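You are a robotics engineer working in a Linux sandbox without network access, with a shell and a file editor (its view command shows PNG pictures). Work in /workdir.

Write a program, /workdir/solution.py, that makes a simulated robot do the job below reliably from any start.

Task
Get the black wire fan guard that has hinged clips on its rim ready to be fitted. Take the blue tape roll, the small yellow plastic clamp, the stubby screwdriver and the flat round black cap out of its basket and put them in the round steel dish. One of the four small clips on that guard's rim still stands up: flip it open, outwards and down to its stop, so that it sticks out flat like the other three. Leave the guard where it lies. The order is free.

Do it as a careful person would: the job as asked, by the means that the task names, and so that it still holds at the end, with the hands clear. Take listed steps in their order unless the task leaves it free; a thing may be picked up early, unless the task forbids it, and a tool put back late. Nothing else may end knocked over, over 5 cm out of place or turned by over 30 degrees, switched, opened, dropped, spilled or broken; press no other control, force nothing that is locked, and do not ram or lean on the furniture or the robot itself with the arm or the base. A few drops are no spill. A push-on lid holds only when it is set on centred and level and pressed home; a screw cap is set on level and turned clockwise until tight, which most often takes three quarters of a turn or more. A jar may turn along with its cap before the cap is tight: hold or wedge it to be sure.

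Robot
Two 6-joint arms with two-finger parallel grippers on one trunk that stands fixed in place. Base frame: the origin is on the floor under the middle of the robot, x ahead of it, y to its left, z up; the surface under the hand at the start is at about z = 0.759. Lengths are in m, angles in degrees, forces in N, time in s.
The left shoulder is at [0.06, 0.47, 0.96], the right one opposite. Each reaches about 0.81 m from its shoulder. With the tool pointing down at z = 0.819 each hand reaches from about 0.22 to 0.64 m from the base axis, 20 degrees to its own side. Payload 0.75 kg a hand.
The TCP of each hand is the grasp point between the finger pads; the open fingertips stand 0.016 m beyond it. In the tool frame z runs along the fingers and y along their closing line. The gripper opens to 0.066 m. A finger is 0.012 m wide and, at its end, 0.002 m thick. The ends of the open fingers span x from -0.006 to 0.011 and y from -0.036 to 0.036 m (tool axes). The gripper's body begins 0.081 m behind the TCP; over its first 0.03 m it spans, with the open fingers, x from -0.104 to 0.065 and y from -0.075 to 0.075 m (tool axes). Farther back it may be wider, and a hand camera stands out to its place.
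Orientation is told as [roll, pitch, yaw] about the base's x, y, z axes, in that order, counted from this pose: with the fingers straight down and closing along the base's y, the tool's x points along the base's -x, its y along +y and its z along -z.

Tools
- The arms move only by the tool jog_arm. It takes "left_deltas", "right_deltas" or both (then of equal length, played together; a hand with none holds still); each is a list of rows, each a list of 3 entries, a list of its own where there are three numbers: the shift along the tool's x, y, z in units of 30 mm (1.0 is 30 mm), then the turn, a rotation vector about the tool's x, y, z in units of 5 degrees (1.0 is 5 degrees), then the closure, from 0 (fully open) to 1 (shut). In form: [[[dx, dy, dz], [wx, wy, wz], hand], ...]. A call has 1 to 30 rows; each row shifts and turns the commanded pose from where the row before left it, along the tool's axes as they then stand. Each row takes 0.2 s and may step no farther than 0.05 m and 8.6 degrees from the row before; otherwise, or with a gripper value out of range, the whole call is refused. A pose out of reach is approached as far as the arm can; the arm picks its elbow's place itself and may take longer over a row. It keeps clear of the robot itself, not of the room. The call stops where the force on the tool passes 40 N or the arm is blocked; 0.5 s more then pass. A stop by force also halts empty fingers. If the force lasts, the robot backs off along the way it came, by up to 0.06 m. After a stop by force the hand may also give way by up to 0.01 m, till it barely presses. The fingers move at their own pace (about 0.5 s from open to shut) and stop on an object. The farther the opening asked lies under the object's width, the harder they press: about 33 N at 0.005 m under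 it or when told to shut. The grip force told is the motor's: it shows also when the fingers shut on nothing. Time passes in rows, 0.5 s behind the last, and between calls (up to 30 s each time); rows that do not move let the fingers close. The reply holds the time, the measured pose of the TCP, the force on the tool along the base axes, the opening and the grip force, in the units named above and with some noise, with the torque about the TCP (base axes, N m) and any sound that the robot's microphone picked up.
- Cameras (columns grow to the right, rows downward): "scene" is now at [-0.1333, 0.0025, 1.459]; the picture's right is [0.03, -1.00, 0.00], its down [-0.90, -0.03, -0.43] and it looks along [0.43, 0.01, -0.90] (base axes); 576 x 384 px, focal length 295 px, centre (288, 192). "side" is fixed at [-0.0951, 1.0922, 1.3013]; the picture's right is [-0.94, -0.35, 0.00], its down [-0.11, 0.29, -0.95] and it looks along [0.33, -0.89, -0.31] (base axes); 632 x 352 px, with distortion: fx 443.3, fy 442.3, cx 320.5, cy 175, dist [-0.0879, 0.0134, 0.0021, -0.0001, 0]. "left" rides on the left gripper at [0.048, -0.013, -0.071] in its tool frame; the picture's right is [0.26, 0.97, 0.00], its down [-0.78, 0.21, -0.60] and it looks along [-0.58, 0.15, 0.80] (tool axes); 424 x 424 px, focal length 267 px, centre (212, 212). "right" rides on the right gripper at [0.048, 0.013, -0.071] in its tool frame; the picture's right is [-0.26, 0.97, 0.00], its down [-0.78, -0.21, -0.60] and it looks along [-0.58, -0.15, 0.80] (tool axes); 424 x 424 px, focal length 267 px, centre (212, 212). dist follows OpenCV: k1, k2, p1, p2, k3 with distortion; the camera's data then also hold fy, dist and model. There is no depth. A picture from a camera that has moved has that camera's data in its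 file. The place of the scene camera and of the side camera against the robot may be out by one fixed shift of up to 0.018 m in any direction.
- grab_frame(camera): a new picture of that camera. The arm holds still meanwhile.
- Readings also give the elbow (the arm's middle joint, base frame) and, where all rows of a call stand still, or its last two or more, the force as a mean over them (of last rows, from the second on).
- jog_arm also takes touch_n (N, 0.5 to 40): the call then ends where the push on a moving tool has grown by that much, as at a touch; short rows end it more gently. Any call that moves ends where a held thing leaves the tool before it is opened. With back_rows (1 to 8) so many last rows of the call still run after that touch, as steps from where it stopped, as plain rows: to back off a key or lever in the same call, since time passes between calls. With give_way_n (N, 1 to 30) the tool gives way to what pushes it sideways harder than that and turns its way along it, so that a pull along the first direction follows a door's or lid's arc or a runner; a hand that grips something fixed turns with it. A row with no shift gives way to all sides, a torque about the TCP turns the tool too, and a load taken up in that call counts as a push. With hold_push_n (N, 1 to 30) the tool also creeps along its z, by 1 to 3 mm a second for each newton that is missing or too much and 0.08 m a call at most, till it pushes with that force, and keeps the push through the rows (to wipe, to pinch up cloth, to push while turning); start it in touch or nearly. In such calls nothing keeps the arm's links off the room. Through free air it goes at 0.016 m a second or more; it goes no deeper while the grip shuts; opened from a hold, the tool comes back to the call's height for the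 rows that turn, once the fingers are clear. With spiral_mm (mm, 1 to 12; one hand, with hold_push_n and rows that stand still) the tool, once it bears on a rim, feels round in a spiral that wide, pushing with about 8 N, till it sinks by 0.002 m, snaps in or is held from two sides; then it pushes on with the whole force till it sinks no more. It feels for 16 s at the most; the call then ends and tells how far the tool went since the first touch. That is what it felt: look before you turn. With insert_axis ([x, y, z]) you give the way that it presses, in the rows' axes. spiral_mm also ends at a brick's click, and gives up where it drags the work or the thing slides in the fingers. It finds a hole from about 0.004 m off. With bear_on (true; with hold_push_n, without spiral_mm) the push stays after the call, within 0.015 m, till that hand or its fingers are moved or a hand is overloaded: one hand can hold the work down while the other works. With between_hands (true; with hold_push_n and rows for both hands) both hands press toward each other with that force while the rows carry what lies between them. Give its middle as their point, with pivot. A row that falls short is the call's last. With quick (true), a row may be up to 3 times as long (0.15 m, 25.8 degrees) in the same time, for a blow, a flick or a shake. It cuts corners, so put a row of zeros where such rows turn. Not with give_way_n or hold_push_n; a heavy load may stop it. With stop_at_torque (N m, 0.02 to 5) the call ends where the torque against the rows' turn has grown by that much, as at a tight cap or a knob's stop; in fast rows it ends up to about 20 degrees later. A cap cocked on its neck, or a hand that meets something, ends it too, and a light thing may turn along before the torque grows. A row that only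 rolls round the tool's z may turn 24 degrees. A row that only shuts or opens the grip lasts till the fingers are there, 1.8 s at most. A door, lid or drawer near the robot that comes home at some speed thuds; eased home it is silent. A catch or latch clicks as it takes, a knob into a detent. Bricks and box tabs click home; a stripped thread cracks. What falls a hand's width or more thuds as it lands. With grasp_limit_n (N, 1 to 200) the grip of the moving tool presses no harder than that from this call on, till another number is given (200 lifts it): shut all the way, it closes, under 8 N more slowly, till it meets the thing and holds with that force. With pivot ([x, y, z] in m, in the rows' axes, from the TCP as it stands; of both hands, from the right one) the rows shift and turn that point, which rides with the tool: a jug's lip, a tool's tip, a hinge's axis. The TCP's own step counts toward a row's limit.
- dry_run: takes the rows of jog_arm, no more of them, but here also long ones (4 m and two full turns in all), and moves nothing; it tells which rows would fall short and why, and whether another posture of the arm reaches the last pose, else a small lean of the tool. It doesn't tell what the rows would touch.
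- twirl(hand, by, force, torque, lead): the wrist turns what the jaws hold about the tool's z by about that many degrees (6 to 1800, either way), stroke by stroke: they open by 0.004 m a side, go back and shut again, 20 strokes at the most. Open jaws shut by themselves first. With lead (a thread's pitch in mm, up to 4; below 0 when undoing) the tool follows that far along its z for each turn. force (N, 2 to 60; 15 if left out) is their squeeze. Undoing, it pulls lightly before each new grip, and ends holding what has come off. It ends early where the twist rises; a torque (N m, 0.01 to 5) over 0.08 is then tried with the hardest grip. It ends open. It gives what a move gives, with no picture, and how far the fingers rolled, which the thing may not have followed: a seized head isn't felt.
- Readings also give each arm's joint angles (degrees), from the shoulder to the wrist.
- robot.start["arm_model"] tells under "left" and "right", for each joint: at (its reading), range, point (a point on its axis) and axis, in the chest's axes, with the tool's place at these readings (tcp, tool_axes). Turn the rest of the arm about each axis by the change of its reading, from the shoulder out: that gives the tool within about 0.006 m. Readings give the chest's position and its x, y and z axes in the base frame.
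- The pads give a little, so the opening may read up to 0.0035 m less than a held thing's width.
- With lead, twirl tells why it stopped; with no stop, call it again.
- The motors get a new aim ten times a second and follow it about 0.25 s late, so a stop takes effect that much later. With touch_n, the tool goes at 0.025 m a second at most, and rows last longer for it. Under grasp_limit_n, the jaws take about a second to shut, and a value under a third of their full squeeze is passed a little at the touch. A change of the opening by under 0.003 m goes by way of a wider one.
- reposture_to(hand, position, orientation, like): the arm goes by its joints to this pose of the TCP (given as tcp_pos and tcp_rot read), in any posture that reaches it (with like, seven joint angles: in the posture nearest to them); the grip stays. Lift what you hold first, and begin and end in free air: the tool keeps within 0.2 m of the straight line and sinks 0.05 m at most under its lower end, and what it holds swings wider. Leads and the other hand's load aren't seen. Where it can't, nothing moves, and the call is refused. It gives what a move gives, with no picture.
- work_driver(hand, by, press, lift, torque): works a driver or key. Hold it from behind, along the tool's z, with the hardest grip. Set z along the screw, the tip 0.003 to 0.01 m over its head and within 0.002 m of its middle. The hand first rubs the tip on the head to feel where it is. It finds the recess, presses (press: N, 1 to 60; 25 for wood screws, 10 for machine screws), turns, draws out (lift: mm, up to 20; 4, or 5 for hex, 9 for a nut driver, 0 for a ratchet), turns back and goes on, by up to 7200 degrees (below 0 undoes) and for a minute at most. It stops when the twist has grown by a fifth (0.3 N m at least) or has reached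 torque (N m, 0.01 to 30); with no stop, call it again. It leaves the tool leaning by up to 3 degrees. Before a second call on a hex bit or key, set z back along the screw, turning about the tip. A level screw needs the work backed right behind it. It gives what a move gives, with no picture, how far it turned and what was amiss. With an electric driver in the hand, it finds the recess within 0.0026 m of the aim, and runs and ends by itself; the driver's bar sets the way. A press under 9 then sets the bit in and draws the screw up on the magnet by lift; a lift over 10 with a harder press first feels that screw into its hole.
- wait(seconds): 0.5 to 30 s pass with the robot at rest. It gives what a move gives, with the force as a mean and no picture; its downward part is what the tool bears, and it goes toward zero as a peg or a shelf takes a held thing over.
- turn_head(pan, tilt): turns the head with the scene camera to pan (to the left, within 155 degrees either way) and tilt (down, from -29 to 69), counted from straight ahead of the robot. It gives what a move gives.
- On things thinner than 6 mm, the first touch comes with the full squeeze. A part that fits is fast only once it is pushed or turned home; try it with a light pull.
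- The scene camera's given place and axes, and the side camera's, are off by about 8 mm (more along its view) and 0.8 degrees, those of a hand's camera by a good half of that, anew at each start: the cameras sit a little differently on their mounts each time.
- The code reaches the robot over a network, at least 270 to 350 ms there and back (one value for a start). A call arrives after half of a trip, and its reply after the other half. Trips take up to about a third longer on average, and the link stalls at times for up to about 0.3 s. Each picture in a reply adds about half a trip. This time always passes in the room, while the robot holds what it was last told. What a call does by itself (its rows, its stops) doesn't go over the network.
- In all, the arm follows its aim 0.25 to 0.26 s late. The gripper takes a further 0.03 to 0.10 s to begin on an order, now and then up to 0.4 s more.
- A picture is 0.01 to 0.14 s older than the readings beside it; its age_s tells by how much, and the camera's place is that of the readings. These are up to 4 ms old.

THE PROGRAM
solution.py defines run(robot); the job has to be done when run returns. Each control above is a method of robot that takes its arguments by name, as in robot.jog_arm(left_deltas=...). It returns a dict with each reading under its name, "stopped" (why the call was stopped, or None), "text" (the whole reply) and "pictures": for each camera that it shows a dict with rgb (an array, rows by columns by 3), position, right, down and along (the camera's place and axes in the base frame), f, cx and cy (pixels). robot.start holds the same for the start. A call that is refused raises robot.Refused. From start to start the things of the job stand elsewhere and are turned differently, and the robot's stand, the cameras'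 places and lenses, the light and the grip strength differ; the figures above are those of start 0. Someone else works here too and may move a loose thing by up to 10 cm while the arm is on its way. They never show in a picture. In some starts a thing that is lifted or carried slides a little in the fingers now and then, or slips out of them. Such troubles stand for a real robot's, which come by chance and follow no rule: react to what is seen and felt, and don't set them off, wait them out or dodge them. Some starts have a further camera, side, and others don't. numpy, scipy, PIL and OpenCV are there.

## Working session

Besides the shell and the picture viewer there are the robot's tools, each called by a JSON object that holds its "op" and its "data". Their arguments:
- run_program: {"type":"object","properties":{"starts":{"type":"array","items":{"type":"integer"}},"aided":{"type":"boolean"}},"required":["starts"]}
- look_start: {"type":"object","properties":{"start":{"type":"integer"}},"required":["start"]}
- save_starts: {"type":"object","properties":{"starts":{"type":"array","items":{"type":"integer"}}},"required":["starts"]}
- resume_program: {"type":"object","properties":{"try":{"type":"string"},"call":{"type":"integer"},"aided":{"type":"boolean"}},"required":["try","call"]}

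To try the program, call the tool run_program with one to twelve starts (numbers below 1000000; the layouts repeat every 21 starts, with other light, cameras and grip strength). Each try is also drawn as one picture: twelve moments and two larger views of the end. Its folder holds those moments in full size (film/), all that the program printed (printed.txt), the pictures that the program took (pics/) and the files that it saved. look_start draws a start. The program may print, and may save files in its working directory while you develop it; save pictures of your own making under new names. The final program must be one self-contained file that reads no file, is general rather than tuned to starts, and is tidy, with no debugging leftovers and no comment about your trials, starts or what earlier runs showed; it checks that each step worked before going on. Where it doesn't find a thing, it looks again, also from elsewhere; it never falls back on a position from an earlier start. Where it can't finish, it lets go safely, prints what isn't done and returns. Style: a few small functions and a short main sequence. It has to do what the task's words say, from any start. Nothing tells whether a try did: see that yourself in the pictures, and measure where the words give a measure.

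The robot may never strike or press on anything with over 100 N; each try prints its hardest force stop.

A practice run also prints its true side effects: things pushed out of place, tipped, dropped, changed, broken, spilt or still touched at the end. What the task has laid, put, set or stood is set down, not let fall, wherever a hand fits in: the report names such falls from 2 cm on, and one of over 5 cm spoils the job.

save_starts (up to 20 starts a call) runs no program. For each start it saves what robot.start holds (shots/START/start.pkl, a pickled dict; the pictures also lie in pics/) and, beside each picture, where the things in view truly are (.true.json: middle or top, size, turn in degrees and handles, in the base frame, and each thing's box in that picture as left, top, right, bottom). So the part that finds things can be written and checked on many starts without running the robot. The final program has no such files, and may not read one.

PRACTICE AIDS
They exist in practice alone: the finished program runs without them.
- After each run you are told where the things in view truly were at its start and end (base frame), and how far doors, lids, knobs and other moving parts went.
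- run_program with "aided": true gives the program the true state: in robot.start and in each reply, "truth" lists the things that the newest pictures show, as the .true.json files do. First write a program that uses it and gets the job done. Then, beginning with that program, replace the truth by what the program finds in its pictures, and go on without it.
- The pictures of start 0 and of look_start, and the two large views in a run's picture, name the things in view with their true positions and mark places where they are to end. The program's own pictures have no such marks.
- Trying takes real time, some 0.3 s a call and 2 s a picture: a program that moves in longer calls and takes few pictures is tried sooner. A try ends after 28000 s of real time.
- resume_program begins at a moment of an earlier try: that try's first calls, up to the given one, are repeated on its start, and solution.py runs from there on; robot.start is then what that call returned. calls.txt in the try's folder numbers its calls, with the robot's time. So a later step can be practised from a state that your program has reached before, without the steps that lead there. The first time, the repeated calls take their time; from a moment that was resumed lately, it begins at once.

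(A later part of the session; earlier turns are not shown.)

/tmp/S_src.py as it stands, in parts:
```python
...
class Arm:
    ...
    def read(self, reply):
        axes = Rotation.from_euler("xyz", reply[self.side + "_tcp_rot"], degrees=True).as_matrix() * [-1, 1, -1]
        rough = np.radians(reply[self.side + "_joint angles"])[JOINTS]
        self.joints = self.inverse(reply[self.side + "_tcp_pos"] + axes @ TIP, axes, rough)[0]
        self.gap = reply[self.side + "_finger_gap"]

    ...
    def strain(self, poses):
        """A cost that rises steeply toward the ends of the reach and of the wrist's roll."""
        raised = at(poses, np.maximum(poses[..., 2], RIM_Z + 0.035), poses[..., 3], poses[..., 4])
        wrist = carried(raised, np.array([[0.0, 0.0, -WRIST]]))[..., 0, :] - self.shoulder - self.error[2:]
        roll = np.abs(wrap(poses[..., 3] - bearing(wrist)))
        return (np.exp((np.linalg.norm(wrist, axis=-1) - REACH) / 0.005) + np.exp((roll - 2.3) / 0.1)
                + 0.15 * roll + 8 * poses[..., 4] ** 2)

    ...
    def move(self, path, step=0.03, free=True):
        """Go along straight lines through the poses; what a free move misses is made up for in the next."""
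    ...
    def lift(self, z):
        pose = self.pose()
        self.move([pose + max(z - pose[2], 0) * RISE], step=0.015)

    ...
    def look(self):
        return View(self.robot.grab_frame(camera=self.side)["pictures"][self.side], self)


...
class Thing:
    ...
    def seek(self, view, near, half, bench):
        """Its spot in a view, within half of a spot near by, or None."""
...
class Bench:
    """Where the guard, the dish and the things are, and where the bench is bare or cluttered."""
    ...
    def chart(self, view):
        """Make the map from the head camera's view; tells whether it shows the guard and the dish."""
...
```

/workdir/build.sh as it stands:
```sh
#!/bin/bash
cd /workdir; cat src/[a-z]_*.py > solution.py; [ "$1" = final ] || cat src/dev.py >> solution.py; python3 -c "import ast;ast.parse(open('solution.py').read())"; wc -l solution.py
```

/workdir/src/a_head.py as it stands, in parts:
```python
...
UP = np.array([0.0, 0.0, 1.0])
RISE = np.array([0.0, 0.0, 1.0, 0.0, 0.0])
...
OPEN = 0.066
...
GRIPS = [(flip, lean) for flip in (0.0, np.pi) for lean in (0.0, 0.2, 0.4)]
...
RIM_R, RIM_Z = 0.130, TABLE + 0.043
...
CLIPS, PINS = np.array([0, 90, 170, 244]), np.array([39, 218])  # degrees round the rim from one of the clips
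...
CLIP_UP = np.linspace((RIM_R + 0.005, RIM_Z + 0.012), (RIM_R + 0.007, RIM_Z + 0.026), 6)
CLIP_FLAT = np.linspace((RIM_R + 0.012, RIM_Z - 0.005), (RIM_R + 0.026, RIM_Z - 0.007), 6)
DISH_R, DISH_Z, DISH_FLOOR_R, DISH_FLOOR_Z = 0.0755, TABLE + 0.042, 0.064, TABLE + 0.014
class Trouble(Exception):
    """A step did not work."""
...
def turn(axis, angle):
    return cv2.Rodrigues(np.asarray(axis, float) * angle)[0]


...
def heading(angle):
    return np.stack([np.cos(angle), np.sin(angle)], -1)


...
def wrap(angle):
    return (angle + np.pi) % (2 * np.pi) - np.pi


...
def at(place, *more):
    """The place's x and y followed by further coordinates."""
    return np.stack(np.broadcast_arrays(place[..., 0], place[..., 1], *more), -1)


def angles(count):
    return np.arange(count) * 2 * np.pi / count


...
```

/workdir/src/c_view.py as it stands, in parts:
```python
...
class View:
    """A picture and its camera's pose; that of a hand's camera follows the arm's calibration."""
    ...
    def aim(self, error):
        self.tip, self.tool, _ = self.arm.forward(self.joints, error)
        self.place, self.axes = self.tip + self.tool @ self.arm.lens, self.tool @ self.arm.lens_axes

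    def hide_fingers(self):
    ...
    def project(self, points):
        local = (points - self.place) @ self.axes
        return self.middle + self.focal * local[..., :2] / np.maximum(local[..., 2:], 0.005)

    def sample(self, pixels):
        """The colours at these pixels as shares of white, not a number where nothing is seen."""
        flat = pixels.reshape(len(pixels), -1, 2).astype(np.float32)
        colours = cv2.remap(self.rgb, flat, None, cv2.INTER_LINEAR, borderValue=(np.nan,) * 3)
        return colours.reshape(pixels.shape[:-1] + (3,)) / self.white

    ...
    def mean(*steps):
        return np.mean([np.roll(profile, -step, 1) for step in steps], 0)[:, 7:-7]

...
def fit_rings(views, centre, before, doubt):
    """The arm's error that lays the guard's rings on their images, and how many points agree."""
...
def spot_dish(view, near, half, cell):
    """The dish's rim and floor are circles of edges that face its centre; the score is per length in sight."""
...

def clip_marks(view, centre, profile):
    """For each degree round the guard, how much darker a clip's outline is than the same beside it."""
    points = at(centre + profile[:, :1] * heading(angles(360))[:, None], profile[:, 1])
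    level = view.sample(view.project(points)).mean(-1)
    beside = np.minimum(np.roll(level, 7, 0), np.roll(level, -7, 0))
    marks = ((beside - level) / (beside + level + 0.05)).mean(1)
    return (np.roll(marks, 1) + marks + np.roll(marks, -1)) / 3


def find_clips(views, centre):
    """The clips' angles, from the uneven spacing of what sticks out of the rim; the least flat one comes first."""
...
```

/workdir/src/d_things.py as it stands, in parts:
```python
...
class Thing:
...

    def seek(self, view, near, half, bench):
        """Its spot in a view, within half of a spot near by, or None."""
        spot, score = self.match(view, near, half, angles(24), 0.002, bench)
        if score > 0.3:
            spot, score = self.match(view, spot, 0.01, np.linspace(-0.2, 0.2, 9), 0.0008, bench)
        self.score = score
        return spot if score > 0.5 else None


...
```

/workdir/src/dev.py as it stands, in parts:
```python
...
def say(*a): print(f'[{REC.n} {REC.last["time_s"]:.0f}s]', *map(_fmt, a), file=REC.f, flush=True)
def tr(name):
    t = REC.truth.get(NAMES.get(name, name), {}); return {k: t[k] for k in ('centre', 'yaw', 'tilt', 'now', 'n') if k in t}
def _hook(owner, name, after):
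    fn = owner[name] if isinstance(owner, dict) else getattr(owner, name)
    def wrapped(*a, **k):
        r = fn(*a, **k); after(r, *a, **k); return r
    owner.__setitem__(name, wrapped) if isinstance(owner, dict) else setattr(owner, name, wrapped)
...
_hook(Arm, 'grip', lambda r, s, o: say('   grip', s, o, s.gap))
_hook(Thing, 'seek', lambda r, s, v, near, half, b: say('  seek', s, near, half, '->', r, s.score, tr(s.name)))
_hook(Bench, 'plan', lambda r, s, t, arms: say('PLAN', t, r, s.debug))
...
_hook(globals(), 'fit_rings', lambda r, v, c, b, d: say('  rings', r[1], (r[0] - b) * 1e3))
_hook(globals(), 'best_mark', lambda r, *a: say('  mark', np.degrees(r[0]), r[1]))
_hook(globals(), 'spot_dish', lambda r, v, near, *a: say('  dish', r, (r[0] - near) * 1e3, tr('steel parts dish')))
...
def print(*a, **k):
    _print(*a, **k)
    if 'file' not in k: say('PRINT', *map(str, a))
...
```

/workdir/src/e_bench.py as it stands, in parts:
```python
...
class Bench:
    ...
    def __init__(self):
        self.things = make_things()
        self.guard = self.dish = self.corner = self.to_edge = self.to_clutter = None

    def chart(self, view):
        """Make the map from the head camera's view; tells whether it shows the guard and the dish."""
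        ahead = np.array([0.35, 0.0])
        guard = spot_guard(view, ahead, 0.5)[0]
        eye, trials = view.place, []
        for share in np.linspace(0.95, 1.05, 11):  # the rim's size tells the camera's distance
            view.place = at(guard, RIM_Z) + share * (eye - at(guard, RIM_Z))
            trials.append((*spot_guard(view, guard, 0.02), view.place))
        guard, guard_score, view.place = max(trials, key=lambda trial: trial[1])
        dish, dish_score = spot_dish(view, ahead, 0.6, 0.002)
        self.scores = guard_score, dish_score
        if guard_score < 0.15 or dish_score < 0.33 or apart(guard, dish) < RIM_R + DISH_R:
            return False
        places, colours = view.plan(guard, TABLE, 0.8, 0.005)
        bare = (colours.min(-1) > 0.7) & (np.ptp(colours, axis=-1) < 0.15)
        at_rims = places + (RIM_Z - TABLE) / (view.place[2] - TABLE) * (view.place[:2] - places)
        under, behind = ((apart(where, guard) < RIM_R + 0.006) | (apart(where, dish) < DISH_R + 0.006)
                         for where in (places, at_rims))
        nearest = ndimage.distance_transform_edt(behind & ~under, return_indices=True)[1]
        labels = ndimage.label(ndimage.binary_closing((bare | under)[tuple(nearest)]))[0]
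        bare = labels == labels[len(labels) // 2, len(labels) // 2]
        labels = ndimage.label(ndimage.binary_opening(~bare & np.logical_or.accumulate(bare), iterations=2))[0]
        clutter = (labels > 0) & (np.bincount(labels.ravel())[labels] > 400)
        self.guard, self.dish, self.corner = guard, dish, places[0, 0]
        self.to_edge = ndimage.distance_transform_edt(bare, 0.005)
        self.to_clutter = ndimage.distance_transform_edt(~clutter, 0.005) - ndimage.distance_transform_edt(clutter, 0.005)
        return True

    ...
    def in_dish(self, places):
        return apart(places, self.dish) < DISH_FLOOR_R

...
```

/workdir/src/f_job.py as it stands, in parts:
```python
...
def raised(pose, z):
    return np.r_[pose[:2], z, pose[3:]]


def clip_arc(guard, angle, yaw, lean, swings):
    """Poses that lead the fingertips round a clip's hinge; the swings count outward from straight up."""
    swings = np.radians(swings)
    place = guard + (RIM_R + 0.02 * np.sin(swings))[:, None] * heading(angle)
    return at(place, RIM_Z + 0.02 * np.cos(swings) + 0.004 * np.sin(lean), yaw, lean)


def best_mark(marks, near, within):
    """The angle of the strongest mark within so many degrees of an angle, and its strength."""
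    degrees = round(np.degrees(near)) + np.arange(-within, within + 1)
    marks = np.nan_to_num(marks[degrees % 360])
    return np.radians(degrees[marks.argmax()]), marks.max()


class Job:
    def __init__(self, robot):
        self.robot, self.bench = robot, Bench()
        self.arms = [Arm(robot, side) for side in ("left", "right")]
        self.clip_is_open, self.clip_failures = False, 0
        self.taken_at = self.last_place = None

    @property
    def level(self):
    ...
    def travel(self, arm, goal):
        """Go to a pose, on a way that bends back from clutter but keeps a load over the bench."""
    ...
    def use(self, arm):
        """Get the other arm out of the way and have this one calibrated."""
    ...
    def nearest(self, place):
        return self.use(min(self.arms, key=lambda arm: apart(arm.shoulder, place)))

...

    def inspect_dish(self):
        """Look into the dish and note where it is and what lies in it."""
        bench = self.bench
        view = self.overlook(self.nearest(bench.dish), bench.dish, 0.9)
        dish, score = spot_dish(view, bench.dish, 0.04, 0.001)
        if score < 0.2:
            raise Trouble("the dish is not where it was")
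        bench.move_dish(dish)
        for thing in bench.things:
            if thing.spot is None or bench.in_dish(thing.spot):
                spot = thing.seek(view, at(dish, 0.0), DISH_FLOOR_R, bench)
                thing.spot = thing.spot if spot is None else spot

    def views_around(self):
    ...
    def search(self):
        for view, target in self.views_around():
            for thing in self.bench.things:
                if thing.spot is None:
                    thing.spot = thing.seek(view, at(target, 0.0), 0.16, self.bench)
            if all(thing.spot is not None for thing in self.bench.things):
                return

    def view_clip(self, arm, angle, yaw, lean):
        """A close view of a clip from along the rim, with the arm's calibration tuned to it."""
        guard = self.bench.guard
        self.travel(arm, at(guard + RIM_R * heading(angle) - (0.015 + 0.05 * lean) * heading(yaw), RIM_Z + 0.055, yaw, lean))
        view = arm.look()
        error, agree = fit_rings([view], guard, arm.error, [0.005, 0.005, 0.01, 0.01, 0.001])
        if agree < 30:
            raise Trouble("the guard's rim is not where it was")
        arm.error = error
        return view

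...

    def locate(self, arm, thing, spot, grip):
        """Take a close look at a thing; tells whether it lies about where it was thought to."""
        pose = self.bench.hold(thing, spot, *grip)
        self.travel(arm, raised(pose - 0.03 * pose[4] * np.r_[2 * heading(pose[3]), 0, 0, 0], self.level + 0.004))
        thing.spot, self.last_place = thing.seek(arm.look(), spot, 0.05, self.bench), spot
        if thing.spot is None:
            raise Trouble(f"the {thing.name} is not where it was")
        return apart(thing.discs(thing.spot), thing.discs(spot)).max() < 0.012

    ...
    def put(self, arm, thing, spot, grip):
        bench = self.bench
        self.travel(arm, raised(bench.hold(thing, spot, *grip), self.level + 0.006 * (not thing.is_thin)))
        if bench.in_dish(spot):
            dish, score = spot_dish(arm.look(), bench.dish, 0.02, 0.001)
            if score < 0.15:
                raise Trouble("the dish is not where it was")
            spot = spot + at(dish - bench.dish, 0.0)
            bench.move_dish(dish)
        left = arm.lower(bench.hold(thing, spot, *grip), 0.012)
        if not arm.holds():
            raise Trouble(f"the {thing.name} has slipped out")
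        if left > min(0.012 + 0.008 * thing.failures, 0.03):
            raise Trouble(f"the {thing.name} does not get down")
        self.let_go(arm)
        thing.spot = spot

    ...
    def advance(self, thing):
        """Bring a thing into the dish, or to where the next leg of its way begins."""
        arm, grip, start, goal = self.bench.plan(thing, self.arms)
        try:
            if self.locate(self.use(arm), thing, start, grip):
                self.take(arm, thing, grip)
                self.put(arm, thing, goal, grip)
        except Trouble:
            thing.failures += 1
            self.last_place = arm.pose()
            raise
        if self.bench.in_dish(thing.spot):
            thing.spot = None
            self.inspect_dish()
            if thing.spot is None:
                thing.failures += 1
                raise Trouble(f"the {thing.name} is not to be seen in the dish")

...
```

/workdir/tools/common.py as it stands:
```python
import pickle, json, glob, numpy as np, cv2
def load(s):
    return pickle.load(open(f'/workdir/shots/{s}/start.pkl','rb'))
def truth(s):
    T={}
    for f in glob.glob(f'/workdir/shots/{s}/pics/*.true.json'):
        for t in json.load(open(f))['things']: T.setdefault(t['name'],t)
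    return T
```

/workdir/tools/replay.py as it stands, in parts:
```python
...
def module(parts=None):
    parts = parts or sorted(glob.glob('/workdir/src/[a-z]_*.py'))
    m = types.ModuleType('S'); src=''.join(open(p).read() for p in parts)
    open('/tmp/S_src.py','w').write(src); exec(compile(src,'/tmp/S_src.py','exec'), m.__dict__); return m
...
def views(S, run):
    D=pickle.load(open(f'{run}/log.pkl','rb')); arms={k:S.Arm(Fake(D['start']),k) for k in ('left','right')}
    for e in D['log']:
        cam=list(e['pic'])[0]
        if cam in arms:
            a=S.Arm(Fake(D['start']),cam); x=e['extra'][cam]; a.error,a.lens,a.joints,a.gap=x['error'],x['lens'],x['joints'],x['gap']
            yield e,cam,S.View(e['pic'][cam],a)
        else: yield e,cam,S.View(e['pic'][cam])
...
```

View /tmp/a.png

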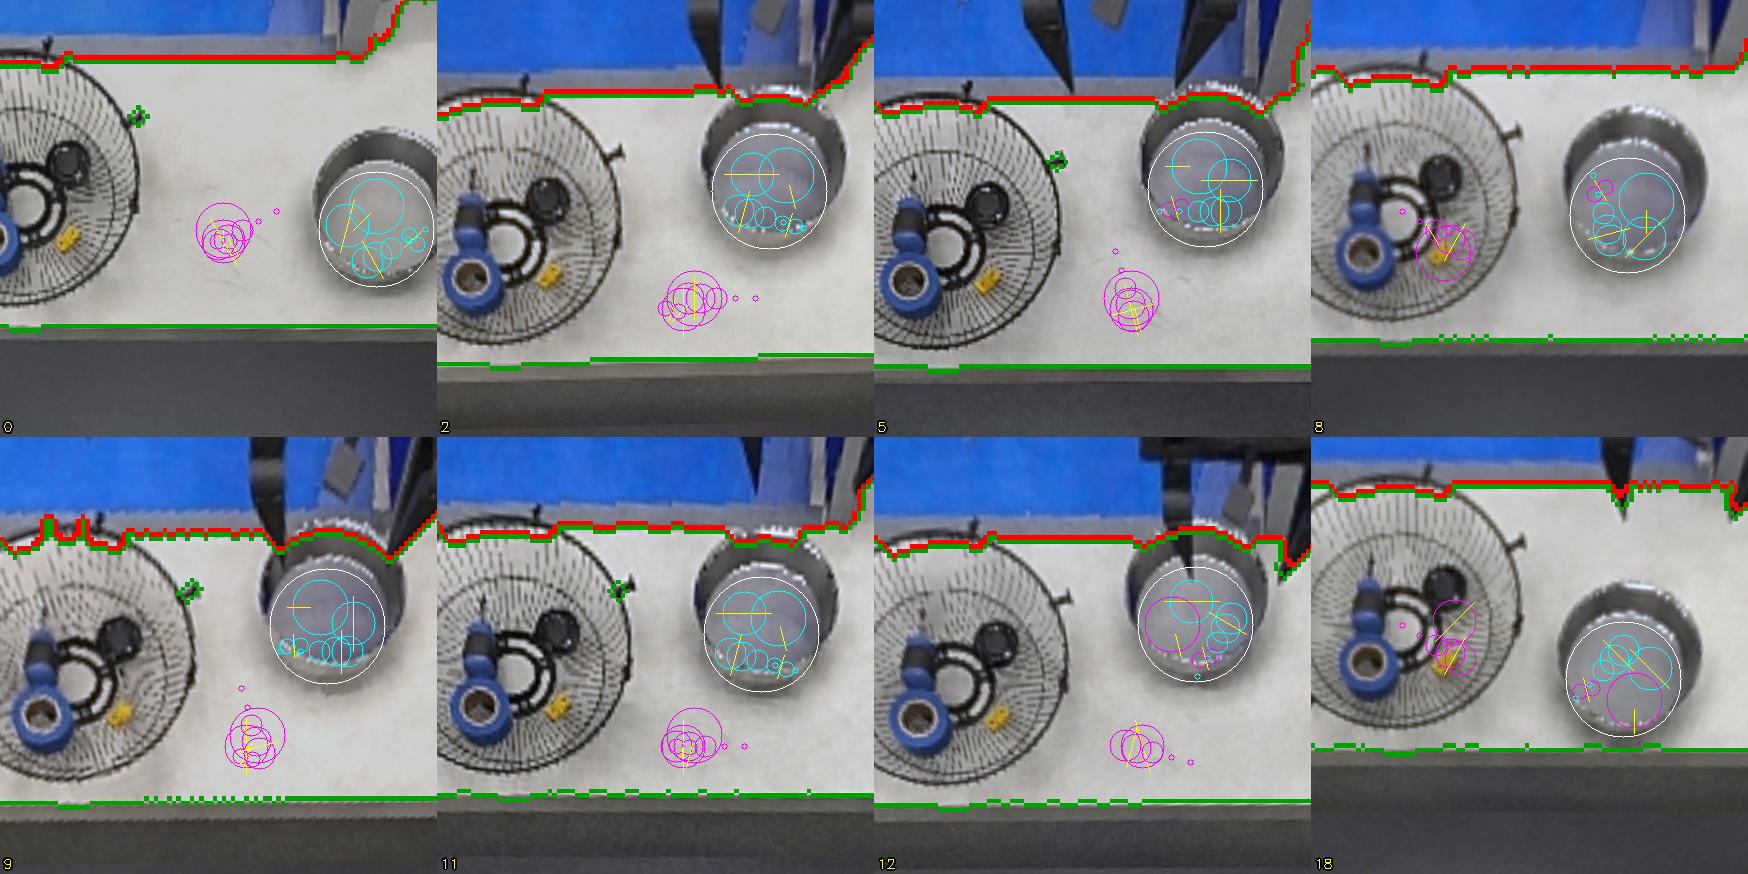

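```bash
cd /workdir; export OMP_NUM_THREADS=1; python - <<'E'
s=open('src/f_job.py').read()
a=s.index('    def view_clip'); b=s.index('    def locate')
s=s[:a]+'''    def check_clip(self, arm, angle, yaw, lean):
        """Look closely at a clip from along the rim; tells whether it lies flat, and its exact angle."""
        guard = self.bench.guard
        self.travel(arm, at(guard + RIM_R * heading(angle) - (0.015 + 0.05 * lean) * heading(yaw), RIM_Z + 0.055, yaw, lean))
        view = arm.look()
        error, agree = fit_rings([view], guard, arm.error, [0.005, 0.005, 0.01, 0.01, 0.001])
        if agree < 30:
            raise Trouble("the guard's rim is not where it was")
        arm.error = error
        (up_angle, up), (_, flat) = (best_mark(clip_marks(view, guard, shape), angle, 6) for shape in (CLIP_UP, CLIP_FLAT))
        return flat > 0.2 and flat > up, up_angle if up > 0.15 else angle

    def push_clip(self, arm, angle, yaw, lean):
        """Push a clip outward and down with the shut fingers."""
        path = clip_arc(self.bench.guard, angle, yaw, lean)
        arm.opening = 0.0
        arm.move([raised(path[0], self.level), path[0] + 0.02 * RISE])
        arm.move([path[0] + 0.003 * RISE], step=0.01)
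        arm.move(path[1:], step=0.004, free=False)
        arm.lift(self.level)
        arm.opening = OPEN

    def open_clip(self):
        """Find the clip that stands up and flip it open."""
        guard = self.bench.guard
        self.clip_failures += 1
        for angle in find_clips(self.nearest(guard).guard_views, guard):
            costs = {(arm, angle + np.pi / 2 + flip, lean): arm.strain(clip_arc(guard, angle, angle + np.pi / 2 + flip, lean)).max()
                     for arm in self.arms for flip, lean in GRIPS}
            arm, yaw, lean = min(costs, key=costs.get)
            if costs[arm, yaw, lean] > 10:
                continue
            is_flat, angle = self.check_clip(self.use(arm), angle, yaw, lean)
            if not is_flat:
                self.push_clip(arm, angle, yaw, lean)
                if not self.check_clip(arm, angle, yaw, lean)[0]:
                    raise Trouble("the clip does not lie flat")
                break
        self.clip_is_open = True

'''+s[b:]
s=s.replace('''def clip_arc(guard, angle, yaw, lean, swings):
    """Poses that lead the fingertips round a clip's hinge; the swings count outward from straight up."""
    swings = np.radians(swings)
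''','''def clip_arc(guard, angle, yaw, lean):
    """Poses that lead the fingertips round a clip's hinge, from inside the rim to below its outside."""
    swings = np.radians([-45, -20, 5, 30, 55, 80, 100])
''')
s=s.replace("if left > min(0.012 + 0.008 * thing.failures, 0.03):","if left > min(0.016 + 0.004 * thing.failures, 0.03):")
open('src/f_job.py','w').write(s)
s=open('src/dev.py').read()
s=s.replace("_hook(globals(), 'best_mark'","_hook(globals(), 'find_clips', lambda r, *a: say('  clips', np.degrees(r)))\n_hook(globals(), 'best_mark'")
open('src/dev.py','w').write(s)
E
./build.sh; cat > /tmp/v5.py <<'E'
import sys; sys.path.insert(0,'tools')
from replay import *
S=module()
V={e['n']:(e,c,v) for e,c,v in views(S,'runs/007_start0')}
for ns,after in (((6,8),10),((13,15),17),((35,37),39),((57,59),61)):
    e2=V[after][0]; vs=[]
    for n in ns:
        e,c,v=V[n]; v.arm.lens=e2['extra'][c]['lens']; v.arm.error=e2['extra'][c]['error']; v.hide_fingers(); vs.append(v)
    print(ns,np.degrees(S.wrap(S.find_clips(vs,e2['guard']))), e2['truth']['rear fan guard']['yaw'])
B=S.Bench(); B.chart(V[4][2])
for n in (10,185,283,323,413):
    e,c,v=V[n]; d,sc=S.spot_dish(v,e['dish'],0.04,0.001); B.dish=d; print(n,d,sc)
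    for t in B.things:
        r=t.seek(v,S.at(d,0.0),S.DISH_FLOOR_R,B); k=e['truth'][{'black cap':'base cap','tape roll':'insulating tape','yellow clamp':'plain yoke clamp'}.get(t.name,t.name)]
        print('   ',t.name,None if r is None else ((r[:2]-d)*1e3).round(),round(t.score,2),((np.array(k['centre'][:2])-e['truth']['steel parts dish']['centre'][:2])*1e3).round())
E
python /tmp/v5.py
```

```text
1009 solution.py
(6, 8) [-103.  141.   67.  -13.] 0.0
(13, 15) [  66. -104.  140.  -14.] 0.0
(35, 37) [-109.  135.   61.  -19.] -4.0
(57, 59) [ 131. -113.   57.  -23.] -9.0
10 [ 0.359 -0.174] 0.7248561030964622
    black cap None 0.23 [ 62. 335.]
    yellow clamp None 0.0 [-18. 335.]
    stubby screwdriver None 0.36 [ 52. 415.]
    tape roll None 0.05 [-28. 415.]
185 [ 0.358 -0.17 ] 0.750163770383109
    black cap [18. 32.] 0.63 [18. 31.]
    yellow clamp None 0.0 [-41. 340.]
    stubby screwdriver None 0.3 [ 48. 399.]
    tape roll None 0.05 [-29. 420.]
283 [ 0.36  -0.172] 0.7119955166632688
    black cap [17. 33.] 0.62 [17. 32.]
    yellow clamp [-27.  39.] 0.74 [-27.  38.]
    stubby screwdriver None 0.3 [ 45. 403.]
    tape roll None 0.05 [-33. 421.]
323 [ 0.36  -0.172] 0.7346585588107528
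    black cap [17. 32.] 0.58 [17. 32.]
    yellow clamp [-26.  37.] 0.62 [-24.  35.]
    stubby screwdriver [-35.  -8.] 0.59 [-14.  12.]
    tape roll None 0.19 [-34. 421.]
413 [ 0.361 -0.172] 0.7517587256408886
    black cap [16. 34.] 0.51 [17. 33.]
    yellow clamp [-26.  37.] 0.63 [-25.  37.]
    stubby screwdriver [ 11. -26.] 0.51 [-15.  14.]
    tape roll [ 20. -21.] 0.71 [ 15. -21.]
```

```bash
cd /workdir; export OMP_NUM_THREADS=1; cat > /tmp/v6.py <<'E'
import sys; sys.path.insert(0,'tools')
from replay import *
from common import *
S=module(); np.set_printoptions(precision=2,suppress=True,linewidth=200)
from scipy import ndimage
for s in range(0,40):
    st=load(s); v=S.View(st['pictures']['scene']); B=S.Bench(); B.chart(v)
    A=np.round(np.degrees(S.find_clips([v],B.guard))).astype(int)
    m=lambda p: ndimage.maximum_filter1d(np.nan_to_num(S.clip_marks(v,B.guard,p)),3,mode='wrap')
    o=np.argsort((A+110)%360)
    print(s,(A+180)%360-180,'flat',m(S.CLIP_FLAT)[A[o]],'up',m(S.CLIP_UP)[A[o]])
E
python /tmp/v6.py
```

```text
0 [-104  -14   66  140] flat [-0.01  0.36  0.41  0.34] up [ 0.06 -0.02  0.   -0.42]
1 [-104  -14   66  140] flat [-0.02  0.31  0.31  0.26] up [ 0.22 -0.01 -0.02 -0.36]
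2 [-103  141  -13   67] flat [-0.01  0.32  0.4   0.32] up [-0.06  0.02 -0.06  0.12]
3 [-105  -15  139   65] flat [-0.02  0.26  0.35  0.24] up [ 0.19 -0.   -0.05 -0.12]
4 [-104  -14   66  140] flat [-0.01  0.39  0.42  0.35] up [ 0.26  0.03  0.04 -0.48]
5 [-104  -14   66  140] flat [0.   0.41 0.43 0.4 ] up [ 0.17 -0.01 -0.01 -0.35]
6 [-102  -12  142   68] flat [-0.07  0.25  0.26  0.25] up [ 0.21 -0.   -0.05 -0.03]
7 [-104   66  -14  140] flat [-0.01  0.27  0.27  0.24] up [ 0.11  0.01  0.01 -0.24]
8 [-104  -14   66  140] flat [-0.03  0.28  0.24  0.2 ] up [ 0.09  0.03 -0.02 -0.18]
9 [-103  141   67  -13] flat [-0.02  0.36  0.38  0.26] up [ 0.29 -0.03  0.   -0.05]
10 [-104  -14   66  140] flat [-0.    0.41  0.5   0.39] up [ 0.29  0.   -0.02 -0.43]
11 [-104  -14   66  140] flat [-0.02  0.38  0.46  0.33] up [ 0.38  0.01  0.02 -0.54]
12 [-104  -14   66  140] flat [-0.    0.29  0.37  0.28] up [ 0.28 -0.01 -0.   -0.37]
13 [-105  -15   65  139] flat [-0.02  0.31  0.39  0.3 ] up [ 0.15  0.03 -0.   -0.41]
14 [-104  -14   66  140] flat [-0.    0.38  0.41  0.31] up [ 0.29  0.01 -0.   -0.17]
15 [-104  -14   66  140] flat [-0.02  0.25  0.34  0.21] up [ 0.18 -0.    0.   -0.44]
16 [-103  -13   67  141] flat [-0.04  0.27  0.29  0.26] up [ 0.08  0.   -0.01 -0.27]
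17 [-106  -16   64  138] flat [0.   0.16 0.21 0.17] up [ 0.1   0.01 -0.02 -0.23]
18 [-103  -13   67  141] flat [-0.01  0.22  0.25  0.19] up [ 0.16 -0.01  0.01 -0.06]
19 [-103  -13   67  141] flat [0.   0.31 0.32 0.25] up [ 0.11 -0.01 -0.01 -0.15]
20 [-103   67  -13  141] flat [-0.    0.21  0.19  0.17] up [ 0.01  0.    0.01 -0.15]
21 [-104  -14   66  140] flat [0.01 0.23 0.3  0.21] up [ 0.13 -0.01  0.02 -0.17]
22 [-106  -16   64  138] flat [0.   0.29 0.33 0.21] up [ 0.3   0.02 -0.07 -0.37]
23 [-104  -14   66  140] flat [-0.01  0.21  0.22  0.15] up [ 0.13  0.02 -0.02 -0.21]
24 [-103   67  -13  141] flat [-0.    0.41  0.41  0.31] up [-0.01  0.    0.02 -0.44]
25 [-104  -14   66  140] flat [-0.02  0.44  0.49  0.34] up [ 0.3  -0.02  0.02 -0.41]
26 [-104  -14   66  140] flat [0.   0.41 0.41 0.42] up [ 0.38  0.01 -0.03 -0.57]
27 [-103  141   67  -13] flat [-0.02  0.21  0.2   0.2 ] up [0.24 0.   0.03 0.1 ]
28 [-104  -14   66  140] flat [0.01 0.46 0.48 0.39] up [ 0.28  0.03 -0.03 -0.3 ]
29 [-104  140  -14   66] flat [0.01 0.34 0.38 0.26] up [ 0.27  0.02 -0.05 -0.  ]
30 [-105  -15   65  139] flat [-0.02  0.37  0.46  0.34] up [ 0.19  0.   -0.09 -0.28]
31 [-104   66  -14  140] flat [-0.01  0.39  0.35  0.32] up [ 0.44 -0.02 -0.   -0.41]
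32 [-105  139  -15   65] flat [0.   0.34 0.38 0.27] up [ 0.08  0.04 -0.16  0.05]
33 [-103  -13   67  141] flat [-0.01  0.41  0.54  0.37] up [ 0.23 -0.02  0.01 -0.55]
34 [-104   66  -14  140] flat [0.01 0.44 0.4  0.42] up [-0.15  0.   -0.01 -0.62]
35 [-103  -13   67  141] flat [-0.03  0.38  0.5   0.32] up [ 0.22 -0.01 -0.01 -0.29]
36 [-105  -15  139   65] flat [-0.    0.29  0.33  0.26] up [ 0.16  0.03 -0.11 -0.14]
37 [-104  -14   66  140] flat [0.01 0.32 0.35 0.26] up [ 0.23  0.01 -0.02 -0.4 ]
38 [-104  -14   66  140] flat [0.   0.21 0.27 0.22] up [ 0.1  -0.    0.   -0.24]
39 [-104  140  -14   66] flat [-0.02  0.32  0.35  0.3 ] up [ 0.08  0.01 -0.12  0.12]
```

```bash
cd /workdir; export OMP_NUM_THREADS=1; python - <<'E'
def sub(path, old, new):
    s=open(path).read(); assert s.count(old)==1, (path, old, s.count(old)); open(path,'w').write(s.replace(old,new))
s=open('src/a_head.py').read()
a=s.index('STUB ='); b=s.index('\nDISH_R,')
s=s[:a]+"CLIP = np.linspace((0.005, 0.012), (0.007, 0.026), 6)  # a standing clip, outward and up from its hinge\n"+s[b:]
open('src/a_head.py','w').write(s)
s=open('src/c_view.py').read()
a=s.index('def clip_marks')
s=s[:a]+'''def clip_marks(view, centre, swing):
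    """For each degree round the guard, how much darker it is along a clip at this swing than beside it."""
    outward, up = (CLIP @ turn(UP, np.radians(swing))[:2, :2]).T
    points = at(centre + (RIM_R + outward)[:, None] * heading(angles(360))[:, None], RIM_Z + up)
    level = view.sample(view.project(points)).mean(-1)
    beside = np.minimum(np.roll(level, 7, 0), np.roll(level, -7, 0))
    marks = np.nan_to_num(((beside - level) / (beside + level + 0.05)).mean(1))
    return ndimage.uniform_filter1d(marks, 3, mode="wrap")


def find_clips(view, centre):
    """The clips' angles, from the uneven spacing of what sticks out of the rim; the least flat one comes first."""
    flat = ndimage.maximum_filter1d(clip_marks(view, centre, 90), 3, mode="wrap").clip(0)
    clips = (CLIPS + np.argmax(sum(np.roll(flat, -offset) ** 0.5 for offset in np.r_[CLIPS, PINS]))) % 360
    return np.radians(clips[np.argsort(flat[clips])])


def measure_clip(view, centre, near):
    """The angle and the swing, in degrees from upright, of the clip near an angle, and how well it shows."""
    degrees, swings = round(np.degrees(near)) + np.arange(-7, 8), np.arange(0, 106, 15)
    marks = np.array([clip_marks(view, centre, swing)[degrees % 360] for swing in swings])
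    row, column = np.unravel_index(marks.argmax(), marks.shape)
    return np.radians(degrees[column]), swings[row], marks.max()


'''
open('src/c_view.py','w').write(s)
s=open('src/f_job.py').read()
a=s.index('def best_mark'); b=s.index('class Job')
s=s[:a]+s[b:]
open('src/f_job.py','w').write(s)
sub('src/f_job.py','''        if agree < 30:
            raise Trouble("the guard's rim is not where it was")
        arm.error = error
        (up_angle, up), (_, flat) = (best_mark(clip_marks(view, guard, shape), angle, 6) for shape in (CLIP_UP, CLIP_FLAT))
        return flat > 0.2 and flat > up, up_angle if up > 0.15 else angle
''','''        angle, swing, mark = measure_clip(view, guard, angle)
        if agree < 30 or mark < 0.15:
            raise Trouble("the clip is not where it was")
        arm.error = error
        return swing >= 90, angle
''')
sub('src/f_job.py','find_clips(self.nearest(guard).guard_views, guard)','self.bench.clips')
sub('src/f_job.py','''            if thing.spot is None or bench.in_dish(thing.spot):
                spot = thing.seek(view, at(dish, 0.0), DISH_FLOOR_R, bench)
                thing.spot = thing.spot if spot is None else spot
''','''            if thing.spot is None:
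                thing.spot = thing.seek(view, at(dish, 0.0), DISH_FLOOR_R, bench)
            elif bench.in_dish(thing.spot):
                spot = thing.seek(view, thing.spot, 0.02, bench, 0.4)
                thing.spot = thing.spot if spot is None and thing is not latest else spot
''')
sub('src/f_job.py','def inspect_dish(self):','def inspect_dish(self, latest=None):')
sub('src/f_job.py','''            thing.spot = None
            self.inspect_dish()
''','''            self.inspect_dish(thing)
''')
sub('src/d_things.py','def seek(self, view, near, half, bench):','def seek(self, view, near, half, bench, enough=0.5):')
sub('src/d_things.py','score > 0.5 else','score > enough else')
sub('src/e_bench.py','self.guard, self.dish, self.corner = guard, dish, places[0, 0]','self.guard, self.dish, self.clips, self.corner = guard, dish, find_clips(view, guard), places[0, 0]')
sub('src/e_bench.py','self.guard = self.dish = self.corner','self.guard = self.dish = self.clips = self.corner')
sub('src/dev.py',"_hook(globals(), 'best_mark', lambda r, *a: say('  mark', np.degrees(r[0]), r[1]))","_hook(globals(), 'measure_clip', lambda r, *a: say('  mark', np.degrees(r[0]), int(r[1]), r[2], tr('left front guard clip')))")
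sub('src/dev.py',"lambda r, s, v, near, half, b: say","lambda r, s, v, near, half, *b: say")
E
./build.sh; cat > /tmp/v6.py <<'E'
import sys; sys.path.insert(0,'tools')
from replay import *
from common import *
S=module(); np.set_printoptions(precision=2,suppress=True,linewidth=200)
out=[]
for s in range(0,40):
    st=load(s); v=S.View(st['pictures']['scene']); B=S.Bench(); B.chart(v)
    out.append(int(round(np.degrees(S.wrap(B.clips[0])))))
print(out)
V={e['n']:(e,c,v) for e,c,v in views(S,'runs/007_start0')}
e,c,v=V[17]; v.aim(V[23][0]['extra']['left']['error']); v.rgb=v.whole
for a in (66,114,140): r=S.measure_clip(v,e['guard'],np.radians(a)); print(np.degrees(r[0]),r[1:])
E
python /tmp/v6.py
```

```text
1006 solution.py
[-104, -104, -102, -105, -104, -104, -104, -104, -104, -104, -104, -104, -104, -105, -104, -104, -103, -106, -104, -103, -104, -104, -106, -104, -103, -104, -104, -105, -104, -104, -105, -104, -104, -103, -104, -103, -105, -103, -104, -103]
64.0 (np.int64(90), np.float32(0.56612414))
111.0 (np.int64(105), np.float32(0.6092459))
135.0 (np.int64(105), np.float32(0.007808435))
```

{"op": "run_program", "data": {"starts": [0,2,6,8,12,18], "aided": true}}

```text
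start 0: the program ran to its end; ended at 322 s after 170 calls; force stops 0; side effects: none; picture: runs/008_start0/film.png
truly, at the start (base frame, m): base cap middle [0.4, 0.18, 0.768], turned -90.0 degrees; steel parts dish middle [0.338, -0.155, 0.78], turned -89.0 degrees; plain yoke clamp middle [0.32, 0.18, 0.767], turned -45.0 degrees; insulating tape middle [0.31, 0.26, 0.773], turned -90.0 degrees; stubby screwdriver middle [0.39, 0.26, 0.779], turned 0.0 degrees; left front guard clip middle [0.327, 0.099, 0.815], turned to 0.0 degrees (shut 0.0, open 90.0); right back guard clip middle [0.418, 0.361, 0.797], turned to 90.0 degrees (shut 0.0, open 90.0); left back guard clip middle [0.25, 0.322, 0.797], turned to 90.0 degrees (shut 0.0, open 90.0); right front guard clip middle [0.499, 0.195, 0.797], turned to 90.0 degrees (shut 0.0, open 90.0); rear fan guard middle [0.36, 0.23, 0.784], turned 0.0 degrees; meter switch middle [0.616, -0.31, 0.782], turned to 0.0 degrees (shut 0.0, open 90.0)
truly, at the end (base frame, m): base cap middle [0.356, -0.182, 0.777], turned -2.0 degrees; steel parts dish middle [0.338, -0.155, 0.78], turned -89.0 degrees; plain yoke clamp middle [0.318, -0.123, 0.776], turned -61.0 degrees; insulating tape middle [0.322, -0.172, 0.788], turned -129.0 degrees; stubby screwdriver middle [0.343, -0.125, 0.79], turned 151.0 degrees; left front guard clip middle [0.327, 0.09, 0.797], turned to 90.0 degrees (shut 0.0, open 90.0); left back guard clip middle [0.249, 0.32, 0.797], turned to 90.0 degrees (shut 0.0, open 90.0); right back guard clip middle [0.416, 0.36, 0.797], turned to 90.0 degrees (shut 0.0, open 90.0); rear fan guard middle [0.36, 0.23, 0.784], turned 1.0 degrees; fan propeller middle [0.582, -0.601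, 0.778], turned -90.0 degrees; right front guard clip middle [0.499, 0.196, 0.797], turned to 90.0 degrees (shut 0.0, open 90.0)
truly, parts that move: left front guard clip turns from 0 (shut) to 90 (open) degrees: 0 at the start, 0 to 90 on the way, 90 at the end; right back guard clip turns from 0 (shut) to 90 (open) degrees: 90 at the start, 90 to 90 on the way, 90 at the end; left back guard clip turns from 0 (shut) to 90 (open) degrees: 90 at the start, 90 to 90 on the way, 90 at the end; right front guard clip turns from 0 (shut) to 90 (open) degrees: 90 at the start, 90 to 90 on the way, 90 at the end; meter switch turns from 0 (shut) to 90 (open) degrees: 0 at the start, 0 to 0 on the way, 0 at the end
Done.

start 2: the program ran to its end; ended at 478 s after 253 calls; force stops 0; side effects: none; picture: runs/008_start2/film.png
truly, at the start (base frame, m): base cap middle [0.45, 0.13, 0.768], turned -90.0 degrees; steel parts dish middle [0.461, -0.11, 0.78], turned 13.0 degrees; plain yoke clamp middle [0.37, 0.13, 0.767], turned -45.0 degrees; insulating tape middle [0.36, 0.21, 0.773], turned -90.0 degrees; stubby screwdriver middle [0.44, 0.21, 0.779], turned 0.0 degrees; left front guard clip middle [0.377, 0.049, 0.815], turned to 0.0 degrees (shut 0.0, open 90.0); left back guard clip middle [0.3, 0.272, 0.797], turned to 90.0 degrees (shut 0.0, open 90.0); rear fan guard middle [0.41, 0.18, 0.784], turned 0.0 degrees; right back guard clip middle [0.468, 0.311, 0.797], turned to 90.0 degrees (shut 0.0, open 90.0); right front guard clip middle [0.549, 0.145, 0.797], turned to 90.0 degrees (shut 0.0, open 90.0)
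truly, at the end (base frame, m): base cap middle [0.482, -0.085, 0.777], turned -121.0 degrees; steel parts dish middle [0.461, -0.11, 0.78], turned 14.0 degrees; plain yoke clamp middle [0.425, -0.128, 0.776], turned 72.0 degrees; insulating tape middle [0.478, -0.128, 0.787], turned -147.0 degrees; stubby screwdriver middle [0.43, -0.105, 0.79], turned -108.0 degrees; left front guard clip middle [0.383, 0.038, 0.797], turned to 90.0 degrees (shut 0.0, open 90.0); rear fan guard middle [0.41, 0.179, 0.784], turned 3.0 degrees; fan propeller middle [0.632, -0.651, 0.778], turned -90.0 degrees
truly, parts that move: left front guard clip turns from 0 (shut) to 90 (open) degrees: 0 at the start, 0 to 90 on the way, 90 at the end; left back guard clip turns from 0 (shut) to 90 (open) degrees: 90 at the start, 90 to 90 on the way, 90 at the end; right back guard clip turns from 0 (shut) to 90 (open) degrees: 90 at the start, 90 to 90 on the way, 90 at the end; right front guard clip turns from 0 (shut) to 90 (open) degrees: 90 at the start, 90 to 90 on the way, 90 at the end; meter switch turns from 0 (shut) to 90 (open) degrees: 0 at the start, 0 to 0 on the way, 0 at the end
Trouble: the black cap is not where it was
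Trouble: the yellow clamp is not in the fingers
Trouble: the left arm stopped: stopped in row 6 (left hand): the held thing left the tool; the commanded pose is now the measured one
Done.

start 6: the program ran to its end; ended at 391 s after 195 calls; force stops 0; side effects: none; picture: runs/008_start6/film.png
truly, at the start (base frame, m): base cap middle [0.4, -0.12, 0.768], turned -90.0 degrees; steel parts dish middle [0.401, -0.419, 0.78], turned 49.0 degrees; plain yoke clamp middle [0.32, -0.12, 0.767], turned -45.0 degrees; insulating tape middle [0.31, -0.04, 0.773], turned -90.0 degrees; stubby screwdriver middle [0.39, -0.04, 0.779], turned 0.0 degrees; left front guard clip middle [0.327, -0.201, 0.815], turned to 0.0 degrees (shut 0.0, open 90.0); right back guard clip middle [0.418, 0.061, 0.797], turned to 90.0 degrees (shut 0.0, open 90.0); left back guard clip middle [0.25, 0.022, 0.797], turned to 90.0 degrees (shut 0.0, open 90.0); rear fan guard middle [0.36, -0.07, 0.784], turned 0.0 degrees; long self-tapping screw middle [0.629, -0.091, 0.763], turned -154.0 degrees; motor screw middle [0.669, -0.103, 0.763], turned 93.0 degrees; worn bearing middle [0.727, 0.092, 0.763], turned -90.0 degrees; front end shield middle [0.74, 0.001, 0.772], turned -38.0 degrees
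truly, at the end (base frame, m): base cap middle [0.434, -0.403, 0.777], turned -103.0 degrees; steel parts dish middle [0.401, -0.419, 0.78], turned 50.0 degrees; plain yoke clamp middle [0.365, -0.438, 0.776], turned -169.0 degrees; insulating tape middle [0.418, -0.441, 0.788], turned 139.0 degrees; stubby screwdriver middle [0.373, -0.421, 0.79], turned -108.0 degrees; left front guard clip middle [0.326, -0.21, 0.797], turned to 90.0 degrees (shut 0.0, open 90.0); meter switch middle [0.616, -0.61, 0.782], turned to 0.0 degrees (shut 0.0, open 90.0); motor cover middle [0.6, 0.749, 0.813], turned -90.0 degrees
truly, parts that move: left front guard clip turns from 0 (shut) to 90 (open) degrees: 0 at the start, 0 to 90 on the way, 90 at the end; right back guard clip turns from 0 (shut) to 90 (open) degrees: 90 at the start, 90 to 90 on the way, 90 at the end; left back guard clip turns from 0 (shut) to 90 (open) degrees: 90 at the start, 90 to 90 on the way, 90 at the end; meter switch turns from 0 (shut) to 90 (open) degrees: 0 at the start, 0 to 0 on the way, 0 at the end; right front guard clip turns from 0 (shut) to 90 (open) degrees: 90 at the start, 90 to 90 on the way, 90 at the end
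Trouble: the black cap is not where it was
Trouble: the black cap is not where it was
Trouble: the black cap is not where it was
Trouble: the black cap is not where it was
Trouble: the black cap is not where it was
Trouble: the black cap is not where it was
Trouble: the black cap is not where it was
Trouble: the right arm stopped: stopped in row 6 (right hand): the held thing left the tool; the commanded pose is now the measured one
Done.

start 8: the program ran to its end; ended at 517 s after 262 calls; force stops 0; side effects: none; picture: runs/008_start8/film.png
truly, at the start (base frame, m): base cap middle [0.4, 0.08, 0.768], turned -90.0 degrees; steel parts dish middle [0.374, -0.123, 0.78], turned -17.0 degrees; plain yoke clamp middle [0.32, 0.08, 0.767], turned -45.0 degrees; insulating tape middle [0.31, 0.16, 0.773], turned -90.0 degrees; stubby screwdriver middle [0.39, 0.16, 0.779], turned 0.0 degrees; left front guard clip middle [0.327, -0.001, 0.815], turned to 0.0 degrees (shut 0.0, open 90.0); left back guard clip middle [0.251, 0.222, 0.797], turned to 90.0 degrees (shut 0.0, open 90.0); rear fan guard middle [0.36, 0.13, 0.784], turned 0.0 degrees; right back guard clip middle [0.418, 0.261, 0.797], turned to 90.0 degrees (shut 0.0, open 90.0); right front guard clip middle [0.499, 0.095, 0.797], turned to 90.0 degrees (shut 0.0, open 90.0)
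truly, at the end (base frame, m): base cap middle [0.351, -0.141, 0.777], turned -91.0 degrees; steel parts dish middle [0.374, -0.123, 0.78], turned -17.0 degrees; plain yoke clamp middle [0.402, -0.098, 0.776], turned -87.0 degrees; insulating tape middle [0.39, -0.147, 0.788], turned -129.0 degrees; stubby screwdriver middle [0.351, -0.095, 0.8], turned 176.0 degrees; left front guard clip middle [0.325, -0.011, 0.797], turned to 90.0 degrees (shut 0.0, open 90.0); right back guard clip middle [0.417, 0.259, 0.797], turned to 90.0 degrees (shut 0.0, open 90.0); left back guard clip middle [0.249, 0.219, 0.797], turned to 90.0 degrees (shut 0.0, open 90.0); fan propeller middle [0.582, -0.701, 0.778], turned -90.0 degrees; meter switch middle [0.616, -0.41, 0.782], turned to 0.0 degrees (shut 0.0, open 90.0); rear fan guard middle [0.359, 0.128, 0.784], turned 0.0 degrees
truly, parts that move: left front guard clip turns from 0 (shut) to 90 (open) degrees: 0 at the start, 0 to 90 on the way, 90 at the end; left back guard clip turns from 0 (shut) to 90 (open) degrees: 90 at the start, 90 to 90 on the way, 90 at the end; right back guard clip turns from 0 (shut) to 90 (open) degrees: 90 at the start, 90 to 90 on the way, 90 at the end; right front guard clip turns from 0 (shut) to 90 (open) degrees: 90 at the start, 90 to 90 on the way, 90 at the end; meter switch turns from 0 (shut) to 90 (open) degrees: 0 at the start, 0 to 0 on the way, 0 at the end
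Trouble: the clip is not where it was
Trouble: the clip is not where it was
Trouble: the clip is not where it was
Trouble: the fingers do not get down beside the black cap
Done.

start 12: the program ran to its end; ended at 366 s after 194 calls; force stops 0; side effects: none; picture: runs/008_start12/film.png
truly, at the start (base frame, m): base cap middle [0.45, 0.18, 0.768], turned -90.0 degrees; steel parts dish middle [0.48, -0.035, 0.78], turned 47.0 degrees; plain yoke clamp middle [0.37, 0.18, 0.767], turned -45.0 degrees; insulating tape middle [0.36, 0.26, 0.773], turned -90.0 degrees; stubby screwdriver middle [0.44, 0.26, 0.779], turned 0.0 degrees; left front guard clip middle [0.377, 0.099, 0.815], turned to 0.0 degrees (shut 0.0, open 90.0); right back guard clip middle [0.468, 0.361, 0.797], turned to 90.0 degrees (shut 0.0, open 90.0); left back guard clip middle [0.3, 0.322, 0.797], turned to 90.0 degrees (shut 0.0, open 90.0); rear fan guard middle [0.41, 0.23, 0.784], turned 0.0 degrees
truly, at the end (base frame, m): base cap middle [0.412, 0.009, 0.777], turned -84.0 degrees; steel parts dish middle [0.412, -0.021, 0.78], turned 49.0 degrees; plain yoke clamp middle [0.402, -0.052, 0.776], turned -59.0 degrees; insulating tape middle [0.439, -0.019, 0.788], turned -93.0 degrees; stubby screwdriver middle [0.385, -0.014, 0.793], turned -117.0 degrees; left front guard clip middle [0.382, 0.087, 0.797], turned to 90.0 degrees (shut 0.0, open 90.0); left back guard clip middle [0.302, 0.316, 0.797], turned to 90.0 degrees (shut 0.0, open 90.0); rear fan guard middle [0.413, 0.227, 0.784], turned 1.0 degrees; fan propeller middle [0.632, -0.601, 0.778], turned -90.0 degrees
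truly, parts that move: left front guard clip turns from 0 (shut) to 90 (open) degrees: 0 at the start, 0 to 90 on the way, 90 at the end; right back guard clip turns from 0 (shut) to 90 (open) degrees: 90 at the start, 90 to 90 on the way, 90 at the end; left back guard clip turns from 0 (shut) to 90 (open) degrees: 90 at the start, 90 to 90 on the way, 90 at the end; right front guard clip turns from 0 (shut) to 90 (open) degrees: 90 at the start, 90 to 90 on the way, 90 at the end; meter switch turns from 0 (shut) to 90 (open) degrees: 0 at the start, 0 to 0 on the way, 0 at the end
Trouble: the black cap does not get down
Trouble: the left arm stopped: stopped in row 6 (left hand): the held thing left the tool; the commanded pose is now the measured one
Trouble: the left arm stopped: stopped in row 6 (left hand): the held thing left the tool; the commanded pose is now the measured one
Trouble: the left arm stopped: stopped in row 11 (left hand): the held thing left the tool; the commanded pose is now the measured one
Done.

start 18: the program ran to its end; ended at 302 s after 153 calls; force stops 0; side effects: none; picture: runs/008_start18/film.png
truly, at the start (base frame, m): base cap middle [0.45, 0.08, 0.768], turned -90.0 degrees; steel parts dish middle [0.358, -0.114, 0.78], turned -96.0 degrees; plain yoke clamp middle [0.37, 0.08, 0.767], turned -45.0 degrees; insulating tape middle [0.36, 0.16, 0.773], turned -90.0 degrees; stubby screwdriver middle [0.44, 0.16, 0.779], turned 0.0 degrees; left front guard clip middle [0.377, -0.001, 0.815], turned to 0.0 degrees (shut 0.0, open 90.0); left back guard clip middle [0.3, 0.222, 0.797], turned to 90.0 degrees (shut 0.0, open 90.0); right back guard clip middle [0.468, 0.261, 0.797], turned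 to 90.0 degrees (shut 0.0, open 90.0); rear fan guard middle [0.41, 0.13, 0.784], turned 0.0 degrees; right front guard clip middle [0.549, 0.095, 0.797], turned to 90.0 degrees (shut 0.0, open 90.0)
truly, at the end (base frame, m): base cap middle [0.37, -0.149, 0.777], turned 119.0 degrees; steel parts dish middle [0.358, -0.114, 0.78], turned -96.0 degrees; plain yoke clamp middle [0.349, -0.072, 0.776], turned -62.0 degrees; insulating tape middle [0.336, -0.13, 0.788], turned -129.0 degrees; stubby screwdriver middle [0.364, -0.093, 0.789], turned 144.0 degrees; left front guard clip middle [0.388, -0.013, 0.799], turned to 84.6 degrees (shut 0.0, open 90.0); right back guard clip middle [0.455, 0.264, 0.797], turned to 90.0 degrees (shut 0.0, open 90.0); left back guard clip middle [0.292, 0.21, 0.797], turned to 90.0 degrees (shut 0.0, open 90.0)
truly, parts that move: left front guard clip turns from 0 (shut) to 90 (open) degrees: 0 at the start, 0 to 84.6 on the way, 84.6 at the end; left back guard clip turns from 0 (shut) to 90 (open) degrees: 90 at the start, 90 to 90 on the way, 90 at the end; right back guard clip turns from 0 (shut) to 90 (open) degrees: 90 at the start, 90 to 90 on the way, 90 at the end; right front guard clip turns from 0 (shut) to 90 (open) degrees: 90 at the start, 90 to 90 on the way, 90 at the end; meter switch turns from 0 (shut) to 90 (open) degrees: 0 at the start, 0 to 0 on the way, 0 at the end
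Done.
```

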